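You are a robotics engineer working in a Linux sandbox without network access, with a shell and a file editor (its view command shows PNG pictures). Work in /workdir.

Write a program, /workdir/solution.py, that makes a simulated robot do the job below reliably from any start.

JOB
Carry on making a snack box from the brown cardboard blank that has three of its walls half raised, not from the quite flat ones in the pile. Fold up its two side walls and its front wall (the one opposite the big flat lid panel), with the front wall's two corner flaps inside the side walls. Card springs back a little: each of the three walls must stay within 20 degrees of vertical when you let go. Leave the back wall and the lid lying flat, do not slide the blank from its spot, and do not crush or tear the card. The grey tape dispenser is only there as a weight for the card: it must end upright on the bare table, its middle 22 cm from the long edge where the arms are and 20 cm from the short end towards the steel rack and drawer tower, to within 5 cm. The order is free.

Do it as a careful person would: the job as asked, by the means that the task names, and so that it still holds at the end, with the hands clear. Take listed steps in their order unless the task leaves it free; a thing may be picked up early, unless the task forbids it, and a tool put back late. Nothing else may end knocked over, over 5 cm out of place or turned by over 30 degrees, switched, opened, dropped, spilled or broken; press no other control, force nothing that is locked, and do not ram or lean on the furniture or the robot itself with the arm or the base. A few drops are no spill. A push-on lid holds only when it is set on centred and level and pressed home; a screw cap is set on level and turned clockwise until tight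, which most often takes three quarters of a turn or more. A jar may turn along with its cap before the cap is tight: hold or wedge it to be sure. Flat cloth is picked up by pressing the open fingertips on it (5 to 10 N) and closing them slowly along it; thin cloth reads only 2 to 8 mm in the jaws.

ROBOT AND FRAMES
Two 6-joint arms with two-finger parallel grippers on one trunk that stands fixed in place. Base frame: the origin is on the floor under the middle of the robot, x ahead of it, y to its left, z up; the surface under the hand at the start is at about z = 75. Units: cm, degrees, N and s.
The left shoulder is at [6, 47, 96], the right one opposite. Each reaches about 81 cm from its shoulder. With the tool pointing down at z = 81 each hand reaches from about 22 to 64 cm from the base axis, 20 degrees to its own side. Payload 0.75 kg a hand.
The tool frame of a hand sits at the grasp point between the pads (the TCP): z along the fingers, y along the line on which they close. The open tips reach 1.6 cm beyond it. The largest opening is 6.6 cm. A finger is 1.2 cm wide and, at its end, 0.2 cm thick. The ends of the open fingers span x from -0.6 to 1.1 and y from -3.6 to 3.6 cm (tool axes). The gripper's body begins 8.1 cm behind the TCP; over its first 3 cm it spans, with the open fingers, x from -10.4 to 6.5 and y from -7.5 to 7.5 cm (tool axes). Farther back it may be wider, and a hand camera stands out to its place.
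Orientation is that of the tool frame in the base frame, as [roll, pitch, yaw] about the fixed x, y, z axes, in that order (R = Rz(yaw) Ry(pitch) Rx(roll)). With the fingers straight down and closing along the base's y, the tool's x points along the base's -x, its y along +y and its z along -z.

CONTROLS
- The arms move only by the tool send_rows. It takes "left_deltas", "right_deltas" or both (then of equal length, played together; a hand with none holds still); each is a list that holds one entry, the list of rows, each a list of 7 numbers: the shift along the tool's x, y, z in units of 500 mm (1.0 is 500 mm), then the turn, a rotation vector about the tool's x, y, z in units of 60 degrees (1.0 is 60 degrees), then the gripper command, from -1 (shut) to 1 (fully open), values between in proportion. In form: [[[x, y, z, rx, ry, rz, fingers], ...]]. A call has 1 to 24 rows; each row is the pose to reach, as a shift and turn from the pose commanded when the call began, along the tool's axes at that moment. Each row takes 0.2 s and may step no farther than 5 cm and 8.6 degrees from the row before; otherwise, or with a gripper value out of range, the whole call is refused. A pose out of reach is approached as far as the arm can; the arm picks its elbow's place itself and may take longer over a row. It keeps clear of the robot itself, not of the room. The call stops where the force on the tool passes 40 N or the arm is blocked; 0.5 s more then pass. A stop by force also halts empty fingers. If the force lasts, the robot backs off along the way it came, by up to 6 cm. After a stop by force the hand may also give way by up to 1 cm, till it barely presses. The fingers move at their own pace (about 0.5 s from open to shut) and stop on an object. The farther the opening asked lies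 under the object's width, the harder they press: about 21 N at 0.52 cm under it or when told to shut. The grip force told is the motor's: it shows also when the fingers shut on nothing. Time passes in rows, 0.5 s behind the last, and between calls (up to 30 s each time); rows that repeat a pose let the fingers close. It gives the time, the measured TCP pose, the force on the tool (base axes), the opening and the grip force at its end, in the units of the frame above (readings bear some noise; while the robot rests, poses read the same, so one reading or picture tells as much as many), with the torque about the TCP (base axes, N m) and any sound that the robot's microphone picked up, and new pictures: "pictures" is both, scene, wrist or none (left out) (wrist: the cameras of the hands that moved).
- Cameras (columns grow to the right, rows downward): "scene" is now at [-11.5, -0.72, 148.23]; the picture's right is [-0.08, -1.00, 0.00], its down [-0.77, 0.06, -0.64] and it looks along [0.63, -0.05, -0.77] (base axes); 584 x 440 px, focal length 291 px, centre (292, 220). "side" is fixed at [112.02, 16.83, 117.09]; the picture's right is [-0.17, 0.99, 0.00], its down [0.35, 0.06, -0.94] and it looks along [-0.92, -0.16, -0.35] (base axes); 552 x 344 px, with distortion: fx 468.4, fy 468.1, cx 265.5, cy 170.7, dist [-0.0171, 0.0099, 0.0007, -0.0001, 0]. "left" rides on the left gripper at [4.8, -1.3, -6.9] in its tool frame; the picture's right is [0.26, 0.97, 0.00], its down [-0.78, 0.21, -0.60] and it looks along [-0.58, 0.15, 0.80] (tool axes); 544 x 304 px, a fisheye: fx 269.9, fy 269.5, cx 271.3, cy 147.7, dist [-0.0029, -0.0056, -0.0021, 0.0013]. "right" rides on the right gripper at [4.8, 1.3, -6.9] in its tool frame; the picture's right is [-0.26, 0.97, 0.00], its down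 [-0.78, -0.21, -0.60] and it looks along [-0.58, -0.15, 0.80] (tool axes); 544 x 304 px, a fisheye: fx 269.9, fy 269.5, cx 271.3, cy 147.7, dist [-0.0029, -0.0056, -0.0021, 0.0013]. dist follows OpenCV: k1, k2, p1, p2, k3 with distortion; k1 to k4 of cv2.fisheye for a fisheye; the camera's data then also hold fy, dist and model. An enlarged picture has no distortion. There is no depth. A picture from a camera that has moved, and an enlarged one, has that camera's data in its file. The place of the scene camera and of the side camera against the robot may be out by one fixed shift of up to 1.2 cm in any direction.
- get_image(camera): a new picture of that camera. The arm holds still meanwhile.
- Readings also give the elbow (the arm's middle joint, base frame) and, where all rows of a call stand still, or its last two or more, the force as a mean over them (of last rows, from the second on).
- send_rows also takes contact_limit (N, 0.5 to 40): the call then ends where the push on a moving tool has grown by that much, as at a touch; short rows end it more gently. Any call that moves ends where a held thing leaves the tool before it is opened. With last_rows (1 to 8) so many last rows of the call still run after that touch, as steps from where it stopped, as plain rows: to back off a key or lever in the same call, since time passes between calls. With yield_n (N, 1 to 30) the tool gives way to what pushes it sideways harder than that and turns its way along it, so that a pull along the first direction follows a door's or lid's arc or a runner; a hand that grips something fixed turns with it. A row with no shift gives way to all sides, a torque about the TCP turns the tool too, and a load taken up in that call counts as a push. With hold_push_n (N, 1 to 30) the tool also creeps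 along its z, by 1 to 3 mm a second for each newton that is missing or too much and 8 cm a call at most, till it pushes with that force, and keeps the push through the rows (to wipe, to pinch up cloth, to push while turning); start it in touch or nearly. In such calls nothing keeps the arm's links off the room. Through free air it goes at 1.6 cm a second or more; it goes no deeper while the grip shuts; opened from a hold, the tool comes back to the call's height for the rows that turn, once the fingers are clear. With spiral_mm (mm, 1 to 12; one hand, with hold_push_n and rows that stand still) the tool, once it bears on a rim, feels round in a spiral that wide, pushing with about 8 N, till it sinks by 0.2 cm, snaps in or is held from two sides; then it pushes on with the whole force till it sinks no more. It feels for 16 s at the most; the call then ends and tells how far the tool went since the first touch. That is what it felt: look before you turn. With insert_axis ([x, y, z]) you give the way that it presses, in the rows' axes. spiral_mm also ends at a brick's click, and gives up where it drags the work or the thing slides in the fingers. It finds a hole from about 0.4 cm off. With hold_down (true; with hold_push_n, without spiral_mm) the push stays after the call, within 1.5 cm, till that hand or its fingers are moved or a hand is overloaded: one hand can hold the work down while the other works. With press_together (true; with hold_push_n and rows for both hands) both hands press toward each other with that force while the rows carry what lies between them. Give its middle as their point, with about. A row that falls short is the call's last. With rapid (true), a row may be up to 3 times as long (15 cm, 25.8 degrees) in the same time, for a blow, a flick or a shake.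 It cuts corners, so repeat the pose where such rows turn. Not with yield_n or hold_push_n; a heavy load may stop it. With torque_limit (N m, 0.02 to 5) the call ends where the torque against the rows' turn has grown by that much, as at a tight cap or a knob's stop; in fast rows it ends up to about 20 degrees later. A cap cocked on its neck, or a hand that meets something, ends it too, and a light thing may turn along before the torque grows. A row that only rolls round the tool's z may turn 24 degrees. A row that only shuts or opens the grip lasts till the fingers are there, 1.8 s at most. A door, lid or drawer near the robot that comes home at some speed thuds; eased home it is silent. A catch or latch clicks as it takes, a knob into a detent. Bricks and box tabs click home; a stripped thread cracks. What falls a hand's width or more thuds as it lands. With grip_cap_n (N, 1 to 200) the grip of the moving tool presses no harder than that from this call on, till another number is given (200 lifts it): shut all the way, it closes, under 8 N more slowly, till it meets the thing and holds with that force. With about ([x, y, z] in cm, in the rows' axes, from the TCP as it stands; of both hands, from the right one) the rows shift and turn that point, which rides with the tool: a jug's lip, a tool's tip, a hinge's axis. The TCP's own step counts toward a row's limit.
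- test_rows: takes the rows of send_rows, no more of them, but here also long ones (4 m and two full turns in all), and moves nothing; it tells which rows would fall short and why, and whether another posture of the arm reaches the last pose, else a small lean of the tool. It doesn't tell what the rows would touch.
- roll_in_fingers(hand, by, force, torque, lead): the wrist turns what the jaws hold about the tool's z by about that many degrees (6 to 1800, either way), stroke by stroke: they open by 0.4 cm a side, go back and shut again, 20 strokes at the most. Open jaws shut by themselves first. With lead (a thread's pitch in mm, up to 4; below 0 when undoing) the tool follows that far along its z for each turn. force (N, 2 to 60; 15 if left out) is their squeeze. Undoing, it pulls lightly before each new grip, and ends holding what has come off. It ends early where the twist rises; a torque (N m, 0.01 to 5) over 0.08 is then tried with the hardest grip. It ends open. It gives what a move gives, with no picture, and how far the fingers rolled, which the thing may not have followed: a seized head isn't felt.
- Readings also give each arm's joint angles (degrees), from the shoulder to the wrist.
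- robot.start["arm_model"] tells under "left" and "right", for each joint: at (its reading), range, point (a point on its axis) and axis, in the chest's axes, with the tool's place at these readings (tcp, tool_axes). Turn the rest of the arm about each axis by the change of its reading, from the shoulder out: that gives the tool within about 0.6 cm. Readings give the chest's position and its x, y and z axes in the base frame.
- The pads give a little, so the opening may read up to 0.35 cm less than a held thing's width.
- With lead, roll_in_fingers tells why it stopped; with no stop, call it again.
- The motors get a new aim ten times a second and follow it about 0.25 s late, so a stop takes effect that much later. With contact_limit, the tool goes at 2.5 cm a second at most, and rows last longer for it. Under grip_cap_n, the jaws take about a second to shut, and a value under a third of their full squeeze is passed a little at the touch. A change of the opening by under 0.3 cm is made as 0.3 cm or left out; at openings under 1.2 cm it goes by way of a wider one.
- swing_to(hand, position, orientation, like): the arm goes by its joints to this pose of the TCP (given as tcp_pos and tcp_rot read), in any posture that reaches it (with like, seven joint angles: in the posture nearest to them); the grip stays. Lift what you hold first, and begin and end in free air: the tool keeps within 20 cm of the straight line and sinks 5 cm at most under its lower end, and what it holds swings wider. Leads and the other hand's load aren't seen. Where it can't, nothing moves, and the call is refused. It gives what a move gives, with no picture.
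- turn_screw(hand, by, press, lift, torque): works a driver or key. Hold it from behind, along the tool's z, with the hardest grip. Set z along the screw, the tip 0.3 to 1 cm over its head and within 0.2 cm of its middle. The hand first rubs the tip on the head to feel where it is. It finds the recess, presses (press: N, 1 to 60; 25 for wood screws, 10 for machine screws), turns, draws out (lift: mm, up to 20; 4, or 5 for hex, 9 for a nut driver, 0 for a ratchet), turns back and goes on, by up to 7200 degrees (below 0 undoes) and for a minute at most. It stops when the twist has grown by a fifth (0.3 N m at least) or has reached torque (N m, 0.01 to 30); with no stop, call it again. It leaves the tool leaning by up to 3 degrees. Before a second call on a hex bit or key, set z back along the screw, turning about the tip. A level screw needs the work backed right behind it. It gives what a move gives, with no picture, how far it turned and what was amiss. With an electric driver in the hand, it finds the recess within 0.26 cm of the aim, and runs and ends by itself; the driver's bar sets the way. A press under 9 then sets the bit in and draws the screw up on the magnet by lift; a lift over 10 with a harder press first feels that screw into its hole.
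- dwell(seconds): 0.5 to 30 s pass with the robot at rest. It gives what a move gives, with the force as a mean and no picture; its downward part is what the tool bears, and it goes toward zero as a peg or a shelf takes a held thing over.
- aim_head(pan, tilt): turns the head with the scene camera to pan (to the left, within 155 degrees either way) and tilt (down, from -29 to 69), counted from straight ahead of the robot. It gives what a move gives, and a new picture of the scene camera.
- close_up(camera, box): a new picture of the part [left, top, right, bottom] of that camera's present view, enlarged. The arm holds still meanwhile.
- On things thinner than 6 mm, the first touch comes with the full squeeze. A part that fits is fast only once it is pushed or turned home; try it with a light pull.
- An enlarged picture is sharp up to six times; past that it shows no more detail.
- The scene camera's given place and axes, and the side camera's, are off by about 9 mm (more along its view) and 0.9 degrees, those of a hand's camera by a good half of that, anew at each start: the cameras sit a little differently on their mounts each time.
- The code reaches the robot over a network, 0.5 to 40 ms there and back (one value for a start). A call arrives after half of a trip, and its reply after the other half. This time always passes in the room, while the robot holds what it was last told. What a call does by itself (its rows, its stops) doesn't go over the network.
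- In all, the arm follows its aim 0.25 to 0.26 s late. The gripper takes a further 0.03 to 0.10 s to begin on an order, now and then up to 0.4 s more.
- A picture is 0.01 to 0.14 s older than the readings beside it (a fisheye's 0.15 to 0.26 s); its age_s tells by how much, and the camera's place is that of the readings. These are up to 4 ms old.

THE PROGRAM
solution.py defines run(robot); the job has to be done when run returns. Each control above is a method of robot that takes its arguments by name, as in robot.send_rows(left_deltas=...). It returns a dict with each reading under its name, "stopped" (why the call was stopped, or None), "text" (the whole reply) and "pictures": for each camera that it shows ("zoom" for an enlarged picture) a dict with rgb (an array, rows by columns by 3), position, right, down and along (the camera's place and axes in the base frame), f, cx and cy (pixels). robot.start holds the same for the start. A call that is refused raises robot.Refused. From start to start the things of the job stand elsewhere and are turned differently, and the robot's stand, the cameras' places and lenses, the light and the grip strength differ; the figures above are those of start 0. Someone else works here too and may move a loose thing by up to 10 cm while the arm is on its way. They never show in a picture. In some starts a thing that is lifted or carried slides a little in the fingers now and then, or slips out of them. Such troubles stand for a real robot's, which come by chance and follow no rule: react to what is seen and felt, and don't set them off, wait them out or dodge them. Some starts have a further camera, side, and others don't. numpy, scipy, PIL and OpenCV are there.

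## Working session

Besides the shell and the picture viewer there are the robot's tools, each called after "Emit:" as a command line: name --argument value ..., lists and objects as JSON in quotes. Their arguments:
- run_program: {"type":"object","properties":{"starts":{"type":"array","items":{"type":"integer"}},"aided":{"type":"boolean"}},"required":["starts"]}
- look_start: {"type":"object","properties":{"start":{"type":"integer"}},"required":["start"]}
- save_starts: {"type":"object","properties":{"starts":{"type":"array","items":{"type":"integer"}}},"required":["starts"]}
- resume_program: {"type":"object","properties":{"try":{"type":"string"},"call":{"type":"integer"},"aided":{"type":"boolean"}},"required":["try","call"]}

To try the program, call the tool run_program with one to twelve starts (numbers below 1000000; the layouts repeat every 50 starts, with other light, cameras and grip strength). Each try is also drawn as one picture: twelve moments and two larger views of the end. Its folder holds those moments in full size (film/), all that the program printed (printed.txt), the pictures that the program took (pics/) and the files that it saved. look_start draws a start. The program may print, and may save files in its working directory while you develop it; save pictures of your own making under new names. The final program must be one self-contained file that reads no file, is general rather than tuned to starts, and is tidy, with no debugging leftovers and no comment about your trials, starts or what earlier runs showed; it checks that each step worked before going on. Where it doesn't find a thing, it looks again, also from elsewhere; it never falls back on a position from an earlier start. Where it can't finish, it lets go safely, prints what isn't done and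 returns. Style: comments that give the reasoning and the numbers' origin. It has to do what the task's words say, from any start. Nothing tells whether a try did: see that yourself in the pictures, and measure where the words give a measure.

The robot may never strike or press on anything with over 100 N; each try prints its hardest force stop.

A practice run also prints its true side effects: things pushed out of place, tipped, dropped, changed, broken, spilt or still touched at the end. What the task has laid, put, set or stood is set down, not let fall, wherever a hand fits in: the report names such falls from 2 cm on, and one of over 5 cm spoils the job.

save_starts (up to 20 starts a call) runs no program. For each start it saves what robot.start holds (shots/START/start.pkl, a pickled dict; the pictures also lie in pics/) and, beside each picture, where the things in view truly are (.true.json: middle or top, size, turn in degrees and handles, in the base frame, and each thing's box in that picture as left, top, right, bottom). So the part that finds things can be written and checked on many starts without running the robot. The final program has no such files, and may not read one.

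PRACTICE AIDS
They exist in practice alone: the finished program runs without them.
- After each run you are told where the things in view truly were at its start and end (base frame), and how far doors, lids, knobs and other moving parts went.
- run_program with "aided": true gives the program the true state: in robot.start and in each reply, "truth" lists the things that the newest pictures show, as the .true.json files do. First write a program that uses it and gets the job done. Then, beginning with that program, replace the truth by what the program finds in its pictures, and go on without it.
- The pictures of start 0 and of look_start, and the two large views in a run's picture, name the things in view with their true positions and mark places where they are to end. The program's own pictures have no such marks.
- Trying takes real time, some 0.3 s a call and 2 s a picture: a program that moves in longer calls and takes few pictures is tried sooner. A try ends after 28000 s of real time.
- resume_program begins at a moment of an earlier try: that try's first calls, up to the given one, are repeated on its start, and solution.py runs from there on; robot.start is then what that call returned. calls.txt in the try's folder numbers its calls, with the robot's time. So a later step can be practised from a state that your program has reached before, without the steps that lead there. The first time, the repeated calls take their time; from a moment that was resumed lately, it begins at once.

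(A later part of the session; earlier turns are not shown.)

```bash
cd /workdir && sed -n 830,1231p solution.py
```

```text
    The body is nearly as wide as the open jaws, so it is the roll that is taken, on the tower's side,
    where the centre of weight is. The fingers come from the tower's end (0) or from the roll's (180),
    and keep `radius` away from the axle: with their tips, or with their backs.
    """
    rotation = leaning(end, lean)
    nearest, angle = (TIP, 40.0) if end == 0 else (FINGER[1] * [1, 0, 1], lean + 15.0)
    point = np.array([AXLE[0], 0, AXLE[1]]) + turn([0, angle, 0]) @ [-radius, 0, 0]
    return point - rotation @ nearest, rotation


def holding(hold, pose):
    """The TCP and the tool's axes of a hand that has that hold on a thing at that pose."""
    return place(pose, hold[0]), about_z(pose[2]) @ hold[1]


def held_pose(hold, position, rotation):
    """The pose of the thing that a hand at this place has that hold on."""
    axes = rotation @ hold[1].T
    return np.r_[(position - axes @ hold[0])[:2], turn_of(axes)[2]]


def clearance(one, other):
    """The gap between two rectangles, each a pose and half sizes, square to the side that shows it widest."""
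    gaps = []
    for (pose, half), (other_pose, (x, y)) in ((one, other), (other, one)):
        corners = local(pose, place(other_pose, block(-x, x, -y, y)))[:, :2]
        gaps += [*(corners.min(axis=0) - half), *(-corners.max(axis=0) - half)]
    return max(gaps)


# ---------------------------------------------------------------- the job

# The dispenser's spot, from the table's corner. The scale can only keep it nearer to the long edge,
# never farther, so it is aimed half a centimetre beyond the 22 cm.
SPOT = 22.5, -20.0, 0.0
# Both the dispenser's distance from its spot and the scale's from its place must stay under 5 cm.
NEAR_ENOUGH, SCALE_MOVE = 4.4, 3.9
SCALE_GAP = 0.5     # between the two: twice what the scale's place is measured to
# A wall must stay above 70 degrees, and is measured to one. Pushed upright, it springs back to about 81.
# It may sink by 3 when the next is folded, and by 3 more when the weight comes off.
FOLDED, SETTLED, UPRIGHT = 79.0, 75.0, 71.0
# The part of the dispenser's weight that the hand bears while it slides it: enough to ease the
# table's friction, too little to lift it.
SLIDE_LOAD = 0.4


class Job:
    """The steps of the job, each with its own check."""

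    def __init__(self, robot):
        self.scene = Scene(robot)
        self.poses = self.scene.poses
        self.left, self.right = Arm(robot, "left"), Arm(robot, "right")
        self.pinch_radius = HUB_RADIUS + 0.5        # the hub stands out of the roll's faces
        self.blank_spot = None

    def do(self):
        self.left.park()
        self.right.park()
        self.find_box()
        # The front wall is first, so that the side walls close over its flaps. The dispenser stays
        # on the blank meanwhile and keeps it from sliding. The second round mends what has sunk.
        for least in (FOLDED, SETTLED):
            for name in ("front", "right", "left"):
                self.fold(name, least)
        self.find_spot()
        self.make_room()
        self.move_dispenser()
        self.scene.measure_walls()

    def undone(self):
        """What the job still lacks, by the newest pictures."""
        lacking = [f"the {name} wall is not upright" for name, angle in self.scene.angles.items() if angle < UPRIGHT]
        if self.blank_spot is not None and length(place(self.poses["blank"]) - self.blank_spot) > 2.0:
            lacking.append("the blank is more than 2 cm off its spot")
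        if not self.on_spot():
            lacking.append("the dispenser is not on its spot")
        return lacking

    def withdraw(self):
        """Take the hands away; one that is stopped on its way at least opens."""
        for arm in (self.left, self.right):
            try:
                arm.park()
            except Trouble:
                arm.set_grip(OPEN)

    def find_box(self):
        """The blank is sought ahead of the robot, where both arms reach, and the dispenser on it."""
        self.scene.find("blank", [50.0, -8.0, 0.0], distance=6.0)
        blank = self.poses["blank"]
        self.blank_spot = place(blank)
        self.scene.find("dispenser", np.r_[place(blank, [5, 0, 0])[:2], blank[2]], distance=3.0)
        self.scene.measure_walls()

    def find_spot(self):
        """The table's corner is sought near the left arm's foot, and the scale about the spot."""
        self.scene.find("table", np.r_[self.left.shoulder[:2] + [20, -10], 0.0], distance=6.0)
        self.scene.find("scale", np.r_[self.spot()[:2] + 6, 0.0], distance=6.0)

    def sight(self, arm, name, position, rotation):
        """Bring the open hand to this pose and find out there where it truly is; else from farther back."""
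        back = -direction(arm.heading_to(position))
        for shift in (0.0, 4.0):
            arm.go(position + shift * (UP + back), rotation)
            if self.scene.sight(arm, name):
                return True
        return False

    # ------------------------------------------------------------ the walls

    def fold(self, name, least):
        """Push a wall upright till it stays at `least` degrees. Each new push goes 0.2 cm (2 degrees) farther."""
        arm, farther = self.left if name == "left" else self.right, 0.0
        for _ in range(5):
            if self.scene.angles[name] >= least:
                return
            if self.push_wall(arm, name, farther):
                farther += 0.2
            arm.park()
            self.scene.measure_walls()
            self.scene.find("dispenser", distance=0.7)
        if self.scene.angles[name] < UPRIGHT:
            raise Trouble(f"the {name} wall does not stay up")

    def push_wall(self, arm, name, farther):
        """The shut fingers start under the wall's overhang and end upright over its hinge, 5 cm up.

        That is as far as the front wall goes: a degree more, and its flaps stand on the base.
        The half-raised wall overhangs by 4 cm, so they come down 6.5 cm out. They lean inwards by
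        25 degrees or more, which keeps all but their tips off the card.
        """
        pose, (heading, hinge) = self.poses["blank"], WALLS[name]
        outward = direction(pose[2] + heading)
        point = place(pose) + (hinge + 0.1 - farther) * outward + 5.1 * UP
        rotation = pushing_axes(arm, point, pose[2] + heading + 180, 28.0, 25)
        end = touching(point, outward, rotation, TABLE + WALL_HEIGHT)
        start = end + 6.5 * outward - 1.5 * UP
        if not self.sight(arm, "blank", start + 8 * UP, rotation):
            return False
        arm.grip = SHUT
        arm.go(start + 4 * UP, rotation, step=1.0)
        arm.go(start, step=1.0, within=0.3)
        arm.go(end + 0.2 * (start - end), step=0.7)
        arm.push(end, -outward, 0.3)
        arm.go(end + 3 * outward, step=1.0)
        return True

    # ------------------------------------------------------------ room for the dispenser

    def spot(self):
        return place(self.poses["table"], SPOT)

    def on_spot(self):
        return "table" in self.poses and length(place(self.poses["dispenser"]) - self.spot()) < NEAR_ENOUGH

    def beside_scale(self):
        """The side of the scale along which the dispenser comes nearest to its spot, as the heading
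        in which that side faces and the scale's half sizes across and along it; and how near that is."""
        pose, sides = self.poses["scale"], []
        for quarter in range(4):
            heading, (across, along) = pose[2] + 90 * quarter, np.roll(SCALE_HALF, quarter)
            off = across + SCALE_GAP + DISPENSER_HALF[1] - direction(heading) @ (self.spot() - place(pose))
            sides.append((max(off, 0.0), off, heading, across, along))
        off, _, *side = min(sides)
        return side, off

    def make_room(self):
        """Where the scale covers the spot, nudge it till it is as far from its place as the dispenser
        will be from the spot. The dispenser gains about 1.4 cm for each that the scale's middle goes.

        If the dispenser can come within 3 cm as it is, the scale is left alone. The pushes stop
        turning it at 20 degrees, of the 30 allowed.
        """
        change = np.zeros(3)
        for _ in range(5):
            side, off = self.beside_scale()
            moved = length(change[:2])
            distance = min((off - moved) / 2.4, SCALE_MOVE - moved)
            if off < 3.0 or distance < 0.3:
                return
            before = self.poses["scale"]
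            pushed = self.push_scale(*side, 0.9 * distance + 0.15, max(1 - abs(change[2]) / 20, 0))
            self.left.park()
            self.scene.find("scale", distance=2.5)
            if pushed:
                change += self.poses["scale"] - before

    def push_scale(self, heading, across, along, distance, turning):
        """Push low on the scale's side, well under its button, till its middle has gone `distance`.

        A push near the corner by the spot also turns the scale, which frees more of the spot. A plate
        of its size that is pushed d cm off its middle turns by d / 95 radians for each cm of the middle.
        The fingers keep 1 cm from where the corner's rounding begins.
        """
        arm, middle = self.left, place(self.poses["scale"])
        outward, sideways = direction(heading), direction(heading + 90)
        lever = turning * (along - 3.2) * np.sign(sideways @ (self.spot() - middle))
        point = middle + across * outward + lever * sideways + 0.9 * UP
        rotation = pushing_axes(arm, point, heading + 180, 90.0, 20)
        touch = touching(point, outward, rotation, TABLE + SCALE_HEIGHT)
        start, end = touch + 2 * outward, touch - distance * (1 + lever ** 2 / 95) * outward
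        if not self.sight(arm, "scale", start + 11 * UP - 6 * direction(arm.heading_to(start)), rotation):
            return False
        arm.grip = SHUT
        arm.go(start + 8 * UP, rotation, step=1.5)
        arm.go(start + 3 * UP, step=1.5)
        arm.go(start, step=0.7, within=0.2)
        arm.push(end, -outward, 0.3)
        arm.go(end + 1.5 * outward, step=1.0)
        return True

    # ------------------------------------------------------------ the dispenser

    def room(self, pose):
        """The least gap between the dispenser at that pose and the box, its flat parts and the scale.

        The box is its base with the 1.2 cm by which the folded walls lean out. The table's long edge
        counts too: the dispenser's middle is to stay 4 cm inside it.
        """
        blank = self.poses["blank"]
        flat = np.r_[place(blank, [18, 0, 0])[:2], blank[2]]
        others = (blank, (7.3, 9.2)), (flat, (12.0, 13.7)), (self.poses["scale"], SCALE_HALF)
        return min(*(clearance((pose, DISPENSER_HALF), other) for other in others),
                   local(self.poses["table"], place(pose))[0] - 4.0)

    def move_dispenser(self):
        """Only the right arm reaches the dispenser in the box, and only the left one reaches the spot.

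        So the right one lifts it out and the left one slides it on. Each leg ends with a new look,
        which also deals with a miss, a slip, or someone's having moved it.
        """
        for _ in range(8):
            pose = self.poses["dispenser"]
            in_box = local(self.poses["blank"], place(pose))[1] < 8.0 and self.room(pose) < 0
            arm, leg = (self.right, self.lift_out) if in_box else (self.left, self.slide_to_spot)
            expected = leg(arm)
            arm.park()
            self.scene.find("dispenser", expected, distance=3.0)
            self.scene.find("scale", distance=1.0)
            if self.on_spot():
                return

    def hold_for(self, arm, poses, slack):
        """The hold with the least lean that leaves the arm that slack at all of the poses.

        A stretched arm feels its joints' friction as a force and stops. But much lean near the robot
        straightens the wrist, which then cannot turn the hand: it is kept bent by 18 degrees.
        """
        end = 0 if abs(wrap(poses[0][2] - arm.heading_to(place(poses[0])))) < 90 else 180
        chosen = None
        for lean in range(20, 65, 5):
            hold, path = roll_hold(end, lean, self.pinch_radius), [arm.joints]
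            for pose in poses:
                path.append(arm.inverse(*holding(hold, pose), path[-1]))
            if chosen and min(joints[PITCH] for joints in path) < 18:
                break
            chosen = hold
            if min(arm.slack(*holding(hold, pose)) for pose in poses) >= slack:
                break
        return chosen

    def take(self, arm, hold):
        """Pinch the roll. Returns the hold as it has come out, or None."""
        pose = self.poses["dispenser"]
        position, rotation = holding(hold, pose)
        # The first look is as steep as can be: with much lean the camera looks over the dispenser.
        heading = np.degrees(np.arctan2(rotation[1, 2], rotation[0, 2]))
        above = position - 6 * direction(heading) + 7 * UP
        if not self.sight(arm, "dispenser", above, steepest(arm, above, heading, 5.0)):
            return None
        arm.go(position - 2 * direction(heading) + 6 * UP, rotation, step=1.5)
        arm.go(position + 2.5 * UP, step=0.7)       # just over the roll: a last look, in case it has been moved
        if not self.scene.sight(arm, "dispenser"):
            return None
        arm.go(position, rotation, step=0.5, within=0.2)
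        arm.set_grip(SHUT)
        if abs(arm.gap - ROLL_WIDTH) < 0.15:
            position, rotation = arm.pose()
            return local(pose, position) * [1, 0, 1], about_z(-pose[2]) @ rotation
        # A wider gap is the hub, a narrower one the air over the roll.
        self.pinch_radius += 0.3 * np.sign(arm.gap - ROLL_WIDTH)
        arm.set_grip(OPEN)
        return None

    def lift_out(self, arm):
        """Lift the dispenser over the walls and put it down before the box; returns where it should be.

        At this reach the shoulder is too weak for it. So the elbow alone lifts and lowers it, and the
        waist alone swings it, while the hand turns it to the heading that suits the left arm.
        """
        pose = self.poses["dispenser"]
        hold = self.take(arm, self.hold_for(arm, [pose], 8.0))      # the lift uses up some 5 cm of that slack
        if hold is None:
            return pose
        start, rotation = arm.aim, arm.pose()[1]
        turned = about_z(self.poses["blank"][2] + 90) @ hold[1]

        def wrist(waist, elbow):
            return arm.wrist(start + [waist, 0, elbow, 0, 0, 0])

        def rise(point):
            return point[2] - wrist(0, 0)[2]

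        def landing(waist):
            return held_pose(hold, wrist(waist, 0) + arm.hand_length * turned[:, 2], turned)

        def carry(waist, elbow, axes, step, **how):
            """False if the dispenser slips out, or if the arm is stopped three times."""
            for _ in range(3):
                stopped = arm.holds() and arm.follow(arm.arc(start[:3] + [waist, 0, elbow], axes, step), **how)
                if not stopped:
                    return arm.holds()
            return False

        swing = max(np.arange(0, 60, 0.5), key=lambda waist: self.room(landing(waist)))
        # It is to pass 2.8 cm over the walls, since it may hang askew or slide a little in the fingers.
        lift = min(np.arange(0, -45, -0.2), key=lambda elbow: max(WALL_HEIGHT + 2.8 - rise(wrist(0, elbow)), 0))
        # The elbow also takes the hand outwards; the waist keeps that along the side walls.
        across = direction(self.poses["blank"][2] + 90)
        steer = min(np.arange(-8, 8, 0.1), key=lambda waist: abs((wrist(waist, lift) - wrist(0, 0)) @ across))
        arm.way[[SHOULDER, ELBOW]] = 0, -1
        # The weight is taken over in the first 2 degrees (1 cm), and the last 3 are gone down slowly.
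        up = (carry(2 * steer / -lift, -2.0, rotation, 0.5, load=1.0) and carry(steer, lift, rotation, 1.0, ease=True)
              and rise(arm.wrist(arm.joints)) > WALL_HEIGHT + 0.5)
        if not (up and carry(swing, lift, turned, 1.2)):        # back to where it was, for a new try
            if up:
                carry(steer, lift, rotation, 1.2)
            swing, turned = 0.0, rotation
        carry(swing, -3.0, turned, 1.0)
        carry(swing, 0.3, turned, 0.5)
        return self.put_down(arm, hold)

    def put_down(self, arm, hold):
        """Leave the weight to the table, let go, and rise clear; returns where the dispenser should be."""
        arm.follow([arm.aim] * 5, load=0.0)
        pose = held_pose(hold, *arm.pose())
        position, rotation = holding(hold, pose)
        if arm.holds() and arm.pose()[0][2] > position[2] + 0.6:       # a stop has left it in the air
            arm.move(position, rotation, 0.5)
        arm.set_grip(OPEN)
        # Shoulder and elbow together raise the hand by some 6 cm, and can do so at any reach.
        arm.follow(arm.arc(arm.aim[:3] - [0, 4, 4], arm.forward(arm.aim)[1], 1.0))
        return pose

    def way_between(self, start, end):
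        """Poses from `start` to `end` by the one of many turning points that best keeps 2 cm of room."""
        def by_way_of(point, count):
            return np.r_[np.linspace(start, point, count), np.linspace(point, end, count)[1:]]

        def cost(point):
            tight = sum(max(2.0 - self.room(pose), 0) ** 2 for pose in by_way_of(point, 7))
            return tight + 0.1 * (length((point - start)[:2]) + length((end - point)[:2]))

        # They are scattered round the middle of the straight way, by 4 cm and 20 degrees.
        points = (start + end) / 2 + [4.0, 4.0, 20.0] * np.random.default_rng(0).normal(size=(150, 3))
        return by_way_of(min([(start + end) / 2, *points], key=cost), 14)

    def slide_to_spot(self, arm):
        """Slide the dispenser to its spot, or as near as the scale lets it; returns where it should be."""
        pose, ((heading, _, _), off) = self.poses["dispenser"], self.beside_scale()
        outward, target = direction(heading), self.spot() + off * direction(heading)
        # Of the two ways round, take the one in which the end that is now towards the arm stays so.
        facing = arm.heading_to(target) + 180 * round((pose[2] - arm.heading_to(place(pose))) / 180)
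        target = np.r_[target[:2], facing + wrap(heading + 90 - facing, 180)]
        way = self.way_between(pose, target + 1.5 * outward)        # short of the scale, so as not to bump it
        # With 14 cm of slack the joints' friction and the table's stay under the 40 N that stop the arm.
        hold = self.take(arm, self.hold_for(arm, [*way, target], 14.0))
        if hold is None:
            return pose

        def slide(poses):
            path = [arm.aim]
            for next_pose in poses:
                path.append(arm.inverse(*holding(hold, next_pose), path[-1]))
            stopped = arm.follow(path)
            return not stopped and arm.holds()

        arm.follow([arm.aim] * 4, load=SLIDE_LOAD)
        aim, sliding = way[-1], slide(way[1:])
        # The table's friction holds the soft arm back, so the last part goes by the readings.
        for _ in range(6):
            miss = target - held_pose(hold, *arm.pose())
            miss[2] = wrap(miss[2])
            if not sliding or (miss @ outward > -0.15 and length(miss[:2]) < 0.8):
                break
            aim, sliding = aim + 0.8 * miss, slide(np.linspace(aim, aim + 0.8 * miss, 6)[1:])
        arm.aim = arm.joints
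        return self.put_down(arm, hold)


def run(robot):
    """Do the job. Trouble can only come up while the hands are empty, so they may simply withdraw."""
    job = Job(robot)
    try:
        job.do()
    except (Trouble, robot.Refused) as trouble:
        print(f"Stopped: {trouble}.")
        job.withdraw()
    undone = job.undone()
    print(f"Not done: {'; '.join(undone)}." if undone else "Done.")
```

Emit:
run_program --starts '[857434,168271,703733,770343,233503,790095,375259,200149,748605,769250,894165,411428]'

```text
start 857434: the program ran to its end; ended at 191 s after 101 calls; force stops 0; side effects: none; picture: runs/031_start857434/film.png
truly, at the start (base frame, cm): left wall middle [48.0, -0.1, 77.7], turned to 54.9 degrees (shut 90.0, open 0.0); right wall middle [48.0, -19.9, 77.7], turned to 54.9 degrees (shut 90.0, open 0.0); front wall middle [40.0, -10.0, 77.9], turned to 55.0 degrees (shut 90.0, open 0.0); tape dispenser middle [54.0, -10.0, 78.7], turned 0.0 degrees; packing table's front top [38.0, 2.0, 75.0], turned -90.0 degrees; front right corner flap middle [42.4, -17.8, 79.6], turned to 90.0 degrees (shut 90.0, open 0.0); front right locking tongue middle [44.5, -20.5, 78.6], turned to -0.0 degrees (shut 25.0, open 0.0); back right locking tongue middle [51.5, -20.5, 78.6], turned to -0.0 degrees (shut 25.0, open 0.0); front left corner flap middle [42.4, -2.2, 79.6], turned to 90.0 degrees (shut 90.0, open 0.0); front left locking tongue middle [44.5, 0.5, 78.6], turned to -0.0 degrees (shut 25.0, open 0.0); half-folded box middle [48.0, -10.0, 75.0], turned -180.0 degrees; back left locking tongue middle [51.5, 0.5, 78.6], turned to -0.0 degrees (shut 25.0, open 0.0); back right corner flap middle [57.3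, -20.5, 75.1], turned to 0.1 degrees (shut 90.0, open 0.0); back wall middle [57.5, -10.0, 75.0], turned to 0.0 degrees (shut 90.0, open 0.0); kitchen scale tare button middle [55.4, 21.0, 76.9], slid to -0.0 (shut 0.0, open 0.2); back left corner flap middle [57.3, 0.5, 75.1], turned to 0.1 degrees (shut 90.0, open 0.0)
truly, at the end (base frame, cm): left wall middle [48.0, -1.4, 78.3], turned to 79.7 degrees (shut 90.0, open 0.0); right wall middle [48.0, -18.5, 78.3], turned to 81.3 degrees (shut 90.0, open 0.0); front wall middle [41.5, -10.0, 78.5], turned to 81.8 degrees (shut 90.0, open 0.0); tape dispenser middle [44.7, 15.8, 78.6], turned 90.0 degrees; packing table's front top [38.0, 2.0, 75.0], turned -90.0 degrees; front right locking tongue middle [44.5, -18.7, 79.4], turned to -0.0 degrees (shut 25.0, open 0.0); front right corner flap middle [44.4, -17.8, 78.9], turned to 90.0 degrees (shut 90.0, open 0.0); back right locking tongue middle [51.5, -18.7, 79.4], turned to -0.0 degrees (shut 25.0, open 0.0); kitchen scale tare button middle [55.4, 21.0, 76.9], slid to -0.0 (shut 0.0, open 0.2); back right corner flap middle [57.3, -20.5, 75.1], turned to 0.0 degrees (shut 90.0, open 0.0); half-folded box middle [48.0, -10.0, 75.0], turned -180.0 degrees; kitchen scale middle [64.0, 26.5, 75.9], turned -90.0 degrees; front left corner flap middle [44.4, -2.2, 78.9], turned to 90.0 degrees (shut 90.0, open 0.0); front left locking tongue middle [44.5, -1.2, 79.4], turned to -0.0 degrees (shut 25.0, open 0.0)
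truly, parts that move: left wall turns from 90 (shut) to 0 (open) degrees: 54.9 at the start, 54.9 to 88.3 on the way, 79.7 at the end; right wall turns from 90 (shut) to 0 (open) degrees: 54.9 at the start, 54.9 to 90.3 on the way, 81.3 at the end; front wall turns from 90 (shut) to 0 (open) degrees: 55 at the start, 55 to 89.8 on the way, 81.8 at the end; front right corner flap turns from 90 (shut) to 0 (open) degrees: 90 at the start, 90 to 90 on the way, 90 at the end; front right locking tongue turns from 25 (shut) to 0 (open) degrees: -0 at the start, -0 to -0 on the way, -0 at the end; back right locking tongue turns from 25 (shut) to 0 (open) degrees: -0 at the start, -0 to -0 on the way, -0 at the end; front left corner flap turns from 90 (shut) to 0 (open) degrees: 90 at the start, 90 to 90 on the way, 90 at the end; front left locking tongue turns from 25 (shut) to 0 (open) degrees: -0 at the start, -0 to -0 on the way, -0 at the end
Done.

start 168271: the program ran to its end; ended at 230 s after 126 calls; force stops 0; side effects: none; picture: runs/031_start168271/film.png
truly, at the start (base frame, cm): left wall middle [48.0, 4.9, 77.7], turned to 55.2 degrees (shut 90.0, open 0.0); right wall middle [48.0, -14.9, 77.7], turned to 54.9 degrees (shut 90.0, open 0.0); front wall middle [40.0, -5.0, 77.9], turned to 55.2 degrees (shut 90.0, open 0.0); tape dispenser middle [54.0, -5.0, 78.7], turned 0.0 degrees; packing table's front top [38.0, 7.0, 75.0], turned -90.0 degrees; front right corner flap middle [42.4, -12.8, 79.6], turned to 90.0 degrees (shut 90.0, open 0.0); front right locking tongue middle [44.5, -15.5, 78.6], turned to -0.0 degrees (shut 25.0, open 0.0); kitchen scale tare button middle [45.8, 19.5, 76.9], slid to -0.0 (shut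 0.0, open 0.2); back right locking tongue middle [51.5, -15.5, 78.6], turned to -0.0 degrees (shut 25.0, open 0.0); front left locking tongue middle [44.5, 5.5, 78.7], turned to -0.0 degrees (shut 25.0, open 0.0); front left corner flap middle [42.4, 2.8, 79.6], turned to 90.0 degrees (shut 90.0, open 0.0); half-folded box middle [48.0, -5.0, 75.0], turned 180.0 degrees; back left locking tongue middle [51.5, 5.5, 78.7], turned to -0.0 degrees (shut 25.0, open 0.0); kitchen scale middle [54.4, 25.0, 75.9], turned -90.0 degrees; back right corner flap middle [57.3, -15.5, 75.3], turned to 4.7 degrees (shut 90.0, open 0.0); back wall middle [57.5, -5.0, 75.0], turned to 0.0 degrees (shut 90.0, open 0.0)
truly, at the end (base frame, cm): left wall middle [48.0, 3.5, 78.3], turned to 81.2 degrees (shut 90.0, open 0.0); right wall middle [48.0, -13.5, 78.3], turned to 80.8 degrees (shut 90.0, open 0.0); front wall middle [41.5, -5.0, 78.5], turned to 80.9 degrees (shut 90.0, open 0.0); tape dispenser middle [42.3, 20.4, 78.6], turned 98.0 degrees; packing table's front top [38.0, 7.0, 75.0], turned -90.0 degrees; kitchen scale tare button middle [48.6, 19.0, 76.9], slid to -0.0 (shut 0.0, open 0.2); front right locking tongue middle [44.5, -13.7, 79.4], turned to -0.0 degrees (shut 25.0, open 0.0); front right corner flap middle [44.3, -12.8, 79.0], turned to 90.0 degrees (shut 90.0, open 0.0); kitchen scale middle [56.5, 25.5, 75.9], turned -83.0 degrees; back right locking tongue middle [51.5, -13.7, 79.4], turned to -0.0 degrees (shut 25.0, open 0.0); front left locking tongue middle [44.5, 3.7, 79.4], turned to -0.0 degrees (shut 25.0, open 0.0); front left corner flap middle [44.3, 2.8, 79.0], turned to 90.0 degrees (shut 90.0, open 0.0); back right corner flap middle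 [57.3, -15.5, 75.2], turned to 3.9 degrees (shut 90.0, open 0.0)
truly, parts that move: left wall turns from 90 (shut) to 0 (open) degrees: 55.2 at the start, 55.1 to 89.6 on the way, 81.2 at the end; right wall turns from 90 (shut) to 0 (open) degrees: 54.9 at the start, 54.9 to 89.4 on the way, 80.8 at the end; front wall turns from 90 (shut) to 0 (open) degrees: 55.2 at the start, 55.2 to 89.4 on the way, 80.9 at the end; front right corner flap turns from 90 (shut) to 0 (open) degrees: 90 at the start, 90 to 90 on the way, 90 at the end; front right locking tongue turns from 25 (shut) to 0 (open) degrees: -0 at the start, -0 to -0 on the way, -0 at the end; kitchen scale tare button slides from 0 (shut) to 2 (open) mm: -0 at the start, -0 to -0 on the way, -0 at the end; back right locking tongue turns from 25 (shut) to 0 (open) degrees: -0 at the start, -0 to -0 on the way, -0 at the end; front left locking tongue turns from 25 (shut) to 0 (open) degrees: -0 at the start, -0 to -0 on the way, -0 at the end
Done.

start 703733: the program ran to its end; ended at 186 s after 100 calls; force stops 0; side effects: none; picture: runs/031_start703733/film.png
truly, at the start (base frame, cm): left wall middle [48.0, -0.1, 77.7], turned to 54.9 degrees (shut 90.0, open 0.0); right wall middle [48.0, -19.9, 77.7], turned to 54.9 degrees (shut 90.0, open 0.0); front wall middle [40.0, -10.0, 77.9], turned to 55.0 degrees (shut 90.0, open 0.0); tape dispenser middle [54.0, -10.0, 78.7], turned 0.0 degrees; packing table's front top [38.0, 2.0, 75.0], turned -90.0 degrees; front left corner flap middle [42.4, -2.2, 79.6], turned to 90.0 degrees (shut 90.0, open 0.0); front left locking tongue middle [44.5, 0.5, 78.6], turned to -0.0 degrees (shut 25.0, open 0.0); front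 right locking tongue middle [44.5, -20.5, 78.6], turned to -0.0 degrees (shut 25.0, open 0.0); front right corner flap middle [42.4, -17.8, 79.6], turned to 90.0 degrees (shut 90.0, open 0.0); back right locking tongue middle [51.5, -20.5, 78.6], turned to -0.0 degrees (shut 25.0, open 0.0); back left locking tongue middle [51.5, 0.5, 78.6], turned to -0.0 degrees (shut 25.0, open 0.0); back right corner flap middle [57.3, -20.5, 75.1], turned to 0.1 degrees (shut 90.0, open 0.0); kitchen scale tare button middle [55.4, 22.4, 76.9], slid to -0.0 (shut 0.0, open 0.2); half-folded box middle [48.0, -10.0, 75.0], turned -180.0 degrees; back left corner flap middle [57.3, 0.5, 75.1], turned to 0.1 degrees (shut 90.0, open 0.0); right lid skirt middle [66.7, -20.5, 75.0], turned to 0.0 degrees (shut 90.0, open 0.0)
truly, at the end (base frame, cm): left wall middle [48.0, -1.5, 78.3], turned to 80.2 degrees (shut 90.0, open 0.0); right wall middle [47.9, -18.6, 78.3], turned to 79.9 degrees (shut 90.0, open 0.0); front wall middle [41.4, -10.0, 78.4], turned to 79.9 degrees (shut 90.0, open 0.0); tape dispenser middle [44.8, 15.8, 78.6], turned 91.0 degrees; packing table's front top [38.0, 2.0, 75.0], turned -90.0 degrees; front right locking tongue middle [44.4, -18.8, 79.4], turned to -0.0 degrees (shut 25.0, open 0.0); front right corner flap middle [44.2, -17.8, 79.0], turned to 90.0 degrees (shut 90.0, open 0.0); kitchen scale tare button middle [55.4, 22.4, 76.9], slid to -0.0 (shut 0.0, open 0.2); back right locking tongue middle [51.4, -18.8, 79.4], turned to -0.0 degrees (shut 25.0, open 0.0); kitchen scale middle [64.0, 27.9, 75.9], turned -90.0 degrees; back right corner flap middle [57.3, -20.5, 75.1], turned to 0.1 degrees (shut 90.0, open 0.0); half-folded box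 middle [48.0, -10.0, 75.0], turned 180.0 degrees
truly, parts that move: left wall turns from 90 (shut) to 0 (open) degrees: 54.9 at the start, 54.9 to 89.3 on the way, 80.2 at the end; right wall turns from 90 (shut) to 0 (open) degrees: 54.9 at the start, 54.9 to 88.8 on the way, 79.9 at the end; front wall turns from 90 (shut) to 0 (open) degrees: 55 at the start, 55 to 88.9 on the way, 79.9 at the end; front left corner flap turns from 90 (shut) to 0 (open) degrees: 90 at the start, 90 to 90 on the way, 90 at the end; front left locking tongue turns from 25 (shut) to 0 (open) degrees: -0 at the start, -0 to -0 on the way, -0 at the end; front right locking tongue turns from 25 (shut) to 0 (open) degrees: -0 at the start, -0 to -0 on the way, -0 at the end; front right corner flap turns from 90 (shut) to 0 (open) degrees: 90 at the start, 90 to 90 on the way, 90 at the end; back right locking tongue turns from 25 (shut) to 0 (open) degrees: -0 at the start, -0 to -0 on the way, -0 at the end
Done.

start 770343: the program ran to its end; ended at 211 s after 112 calls; force stops 0; side effects: none; picture: runs/031_start770343/film.png
truly, at the start (base frame, cm): left wall middle [48.0, 4.9, 77.7], turned to 54.9 degrees (shut 90.0, open 0.0); right wall middle [48.0, -14.9, 77.7], turned to 54.9 degrees (shut 90.0, open 0.0); front wall middle [40.0, -5.0, 77.9], turned to 55.0 degrees (shut 90.0, open 0.0); tape dispenser middle [54.0, -5.0, 78.7], turned 0.0 degrees; packing table's front top [38.0, 7.0, 75.0], turned -90.0 degrees; front right corner flap middle [42.4, -12.8, 79.6], turned to 90.0 degrees (shut 90.0, open 0.0); front right locking tongue middle [44.5, -15.5, 78.6], turned to -0.0 degrees (shut 25.0, open 0.0); back right locking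 tongue middle [51.5, -15.5, 78.6], turned to -0.0 degrees (shut 25.0, open 0.0); front left corner flap middle [42.4, 2.8, 79.6], turned to 90.0 degrees (shut 90.0, open 0.0); front left locking tongue middle [44.5, 5.5, 78.6], turned to -0.0 degrees (shut 25.0, open 0.0); kitchen scale tare button middle [48.3, 19.5, 76.9], slid to -0.0 (shut 0.0, open 0.2); half-folded box middle [48.0, -5.0, 75.0], turned 180.0 degrees; back left locking tongue middle [51.5, 5.5, 78.6], turned to -0.0 degrees (shut 25.0, open 0.0); back right corner flap middle [57.3, -15.5, 75.1], turned to 0.1 degrees (shut 90.0, open 0.0); back wall middle [57.5, -5.0, 75.0], turned to 0.0 degrees (shut 90.0, open 0.0); kitchen scale middle [56.9, 25.0, 75.9], turned -90.0 degrees
truly, at the end (base frame, cm): left wall middle [48.0, 3.5, 78.3], turned to 80.6 degrees (shut 90.0, open 0.0); right wall middle [48.0, -13.6, 78.3], turned to 79.9 degrees (shut 90.0, open 0.0); front wall middle [41.5, -5.0, 78.5], turned to 81.2 degrees (shut 90.0, open 0.0); tape dispenser middle [42.2, 21.2, 78.6], turned 90.0 degrees; packing table's front top [38.0, 7.0, 75.0], turned -90.0 degrees; front right locking tongue middle [44.5, -13.8, 79.4], turned to -0.0 degrees (shut 25.0, open 0.0); kitchen scale tare button middle [48.3, 19.5, 76.9], slid to -0.0 (shut 0.0, open 0.2); front right corner flap middle [44.4, -12.9, 78.9], turned to 90.0 degrees (shut 90.0, open 0.0); back right locking tongue middle [51.5, -13.8, 79.4], turned to -0.0 degrees (shut 25.0, open 0.0); kitchen scale middle [56.9, 25.0, 75.9], turned -90.0 degrees; front left locking tongue middle [44.5, 3.7, 79.4], turned to -0.0 degrees (shut 25.0, open 0.0); back right corner flap middle [57.3, -15.6, 75.1], turned to 0.2 degrees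 (shut 90.0, open 0.0); front left corner flap middle [44.4, 2.8, 78.9], turned to 90.0 degrees (shut 90.0, open 0.0)
truly, parts that move: left wall turns from 90 (shut) to 0 (open) degrees: 54.9 at the start, 54.9 to 89.8 on the way, 80.6 at the end; right wall turns from 90 (shut) to 0 (open) degrees: 54.9 at the start, 54.9 to 89.2 on the way, 79.9 at the end; front wall turns from 90 (shut) to 0 (open) degrees: 55 at the start, 55 to 89.6 on the way, 81.2 at the end; front right corner flap turns from 90 (shut) to 0 (open) degrees: 90 at the start, 90 to 90 on the way, 90 at the end; front right locking tongue turns from 25 (shut) to 0 (open) degrees: -0 at the start, -0 to -0 on the way, -0 at the end; back right locking tongue turns from 25 (shut) to 0 (open) degrees: -0 at the start, -0 to -0 on the way, -0 at the end; front left corner flap turns from 90 (shut) to 0 (open) degrees: 90 at the start, 90 to 90 on the way, 90 at the end; front left locking tongue turns from 25 (shut) to 0 (open) degrees: -0 at the start, -0 to -0 on the way, -0 at the end
Done.

start 233503: the program ran to its end; ended at 192 s after 101 calls; force stops 0; side effects: none; picture: runs/031_start233503/film.png
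truly, at the start (base frame, cm): left wall middle [48.0, 4.9, 77.7], turned to 54.9 degrees (shut 90.0, open 0.0); right wall middle [48.0, -14.9, 77.7], turned to 54.9 degrees (shut 90.0, open 0.0); front wall middle [40.0, -5.0, 77.9], turned to 55.0 degrees (shut 90.0, open 0.0); tape dispenser middle [54.0, -5.0, 78.7], turned 0.0 degrees; packing table's front top [38.0, 7.0, 75.0], turned -90.0 degrees; front right corner flap middle [42.4, -12.8, 79.6], turned to 90.0 degrees (shut 90.0, open 0.0); front right locking tongue middle [44.5, -15.5, 78.6], turned to -0.0 degrees (shut 25.0, open 0.0); back right locking tongue middle [51.5, -15.5, 78.6], turned to -0.0 degrees (shut 25.0, open 0.0); front left corner flap middle [42.4, 2.8, 79.6], turned to 90.0 degrees (shut 90.0, open 0.0); half-folded box middle [48.0, -5.0, 75.0], turned 180.0 degrees; front left locking tongue middle [44.5, 5.5, 78.6], turned to -0.0 degrees (shut 25.0, open 0.0); back right corner flap middle [57.3, -15.5, 75.1], turned to 0.1 degrees (shut 90.0, open 0.0); back wall middle [57.5, -5.0, 75.0], turned to 0.0 degrees (shut 90.0, open 0.0); back left locking tongue middle [51.5, 5.5, 78.6], turned to -0.0 degrees (shut 25.0, open 0.0); kitchen scale tare button middle [51.3, 19.5, 76.9], slid to -0.0 (shut 0.0, open 0.2); right lid skirt middle [66.7, -15.5, 75.0], turned to 0.0 degrees (shut 90.0, open 0.0)
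truly, at the end (base frame, cm): left wall middle [48.0, 3.6, 78.3], turned to 79.5 degrees (shut 90.0, open 0.0); right wall middle [48.0, -13.6, 78.3], turned to 79.7 degrees (shut 90.0, open 0.0); front wall middle [41.6, -5.0, 78.5], turned to 82.9 degrees (shut 90.0, open 0.0); tape dispenser middle [44.7, 20.8, 78.6], turned 90.0 degrees; packing table's front top [38.0, 7.0, 75.0], turned -90.0 degrees; front right locking tongue middle [44.5, -13.8, 79.4], turned to -0.0 degrees (shut 25.0, open 0.0); front right corner flap middle [44.5, -12.8, 78.9], turned to 90.0 degrees (shut 90.0, open 0.0); kitchen scale tare button middle [51.3, 19.5, 76.9], slid to -0.0 (shut 0.0, open 0.2); back right locking tongue middle [51.5, -13.8, 79.4], turned to -0.0 degrees (shut 25.0, open 0.0); kitchen scale middle [59.9, 25.0, 75.9], turned -90.0 degrees; back right corner flap middle [57.3, -15.5, 75.1], turned to 0.0 degrees (shut 90.0, open 0.0); front left locking tongue middle [44.5, 3.8, 79.4], turned to -0.0 degrees (shut 25.0, open 0.0); front left corner flap middle [44.5, 2.8, 78.9], turned to 90.0 degrees (shut 90.0, open 0.0)
truly, parts that move: left wall turns from 90 (shut) to 0 (open) degrees: 54.9 at the start, 54.9 to 88.7 on the way, 79.5 at the end; right wall turns from 90 (shut) to 0 (open) degrees: 54.9 at the start, 54.9 to 89.1 on the way, 79.7 at the end; front wall turns from 90 (shut) to 0 (open) degrees: 55 at the start, 55 to 91 on the way, 82.9 at the end; front right corner flap turns from 90 (shut) to 0 (open) degrees: 90 at the start, 90 to 90 on the way, 90 at the end; front right locking tongue turns from 25 (shut) to 0 (open) degrees: -0 at the start, -0 to -0 on the way, -0 at the end; back right locking tongue turns from 25 (shut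) to 0 (open) degrees: -0 at the start, -0 to -0 on the way, -0 at the end; front left corner flap turns from 90 (shut) to 0 (open) degrees: 90 at the start, 90 to 90 on the way, 90 at the end; front left locking tongue turns from 25 (shut) to 0 (open) degrees: -0 at the start, -0 to -0 on the way, -0 at the end
Done.

start 790095: the program ran to its end; ended at 231 s after 127 calls; force stops 0; side effects: none; picture: runs/031_start790095/film.png
truly, at the start (base frame, cm): left wall middle [48.0, -0.1, 77.7], turned to 55.2 degrees (shut 90.0, open 0.0); right wall middle [48.0, -19.9, 77.7], turned to 54.9 degrees (shut 90.0, open 0.0); front wall middle [40.0, -10.0, 77.9], turned to 55.2 degrees (shut 90.0, open 0.0); tape dispenser middle [54.0, -10.0, 78.7], turned 0.0 degrees; packing table's front top [38.0, 2.0, 75.0], turned -90.0 degrees; front right corner flap middle [42.4, -17.8, 79.6], turned to 90.0 degrees (shut 90.0, open 0.0); front right locking tongue middle [44.5, -20.5, 78.6], turned to -0.0 degrees (shut 25.0, open 0.0); back right locking tongue middle [51.5, -20.5, 78.6], turned to -0.0 degrees (shut 25.0, open 0.0); half-folded box middle [48.0, -10.0, 75.0], turned -180.0 degrees; front left corner flap middle [42.4, -2.2, 79.6], turned to 90.0 degrees (shut 90.0, open 0.0); front left locking tongue middle [44.5, 0.5, 78.7], turned to -0.0 degrees (shut 25.0, open 0.0); back right corner flap middle [57.3, -20.5, 75.3], turned to 4.7 degrees (shut 90.0, open 0.0); kitchen scale tare button middle [46.7, 14.5, 76.9], slid to -0.0 (shut 0.0, open 0.2); back left locking tongue middle [51.5, 0.5, 78.7], turned to -0.0 degrees (shut 25.0, open 0.0); back wall middle [57.5, -10.0, 75.0], turned to 0.0 degrees (shut 90.0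, open 0.0); right lid skirt middle [66.7, -20.5, 75.1], turned to 0.0 degrees (shut 90.0, open 0.0)
truly, at the end (base frame, cm): left wall middle [48.0, -1.4, 78.3], turned to 79.8 degrees (shut 90.0, open 0.0); right wall middle [48.0, -18.6, 78.3], turned to 79.5 degrees (shut 90.0, open 0.0); front wall middle [41.5, -10.0, 78.5], turned to 81.8 degrees (shut 90.0, open 0.0); tape dispenser middle [42.8, 15.6, 78.6], turned 95.0 degrees; packing table's front top [38.0, 2.0, 75.0], turned -90.0 degrees; front right locking tongue middle [44.5, -18.8, 79.4], turned to -0.0 degrees (shut 25.0, open 0.0); front right corner flap middle [44.4, -17.8, 78.9], turned to 90.0 degrees (shut 90.0, open 0.0); back right locking tongue middle [51.5, -18.8, 79.4], turned to -0.0 degrees (shut 25.0, open 0.0); kitchen scale tare button middle [48.9, 14.2, 76.9], slid to -0.0 (shut 0.0, open 0.2); kitchen scale middle [57.0, 20.4, 75.9], turned -85.0 degrees; back right corner flap middle [57.3, -20.5, 75.2], turned to 3.9 degrees (shut 90.0, open 0.0); half-folded box middle [48.0, -10.0, 75.1], turned 180.0 degrees; front left corner flap middle [44.4, -2.1, 78.9], turned to 90.0 degrees (shut 90.0, open 0.0)
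truly, parts that move: left wall turns from 90 (shut) to 0 (open) degrees: 55.2 at the start, 55.1 to 88.5 on the way, 79.8 at the end; right wall turns from 90 (shut) to 0 (open) degrees: 54.9 at the start, 54.8 to 88.9 on the way, 79.5 at the end; front wall turns from 90 (shut) to 0 (open) degrees: 55.2 at the start, 55.2 to 90 on the way, 81.8 at the end; front right corner flap turns from 90 (shut) to 0 (open) degrees: 90 at the start, 90 to 90 on the way, 90 at the end; front right locking tongue turns from 25 (shut) to 0 (open) degrees: -0 at the start, -0 to -0 on the way, -0 at the end; back right locking tongue turns from 25 (shut) to 0 (open) degrees: -0 at the start, -0 to -0 on the way, -0 at the end; front left corner flap turns from 90 (shut) to 0 (open) degrees: 90 at the start, 90 to 90 on the way, 90 at the end; front left locking tongue turns from 25 (shut) to 0 (open) degrees: -0 at the start, -0 to -0 on the way, -0 at the end
Done.

start 375259: the program ran to its end; ended at 191 s after 100 calls; force stops 0; side effects: none; picture: runs/031_start375259/film.png
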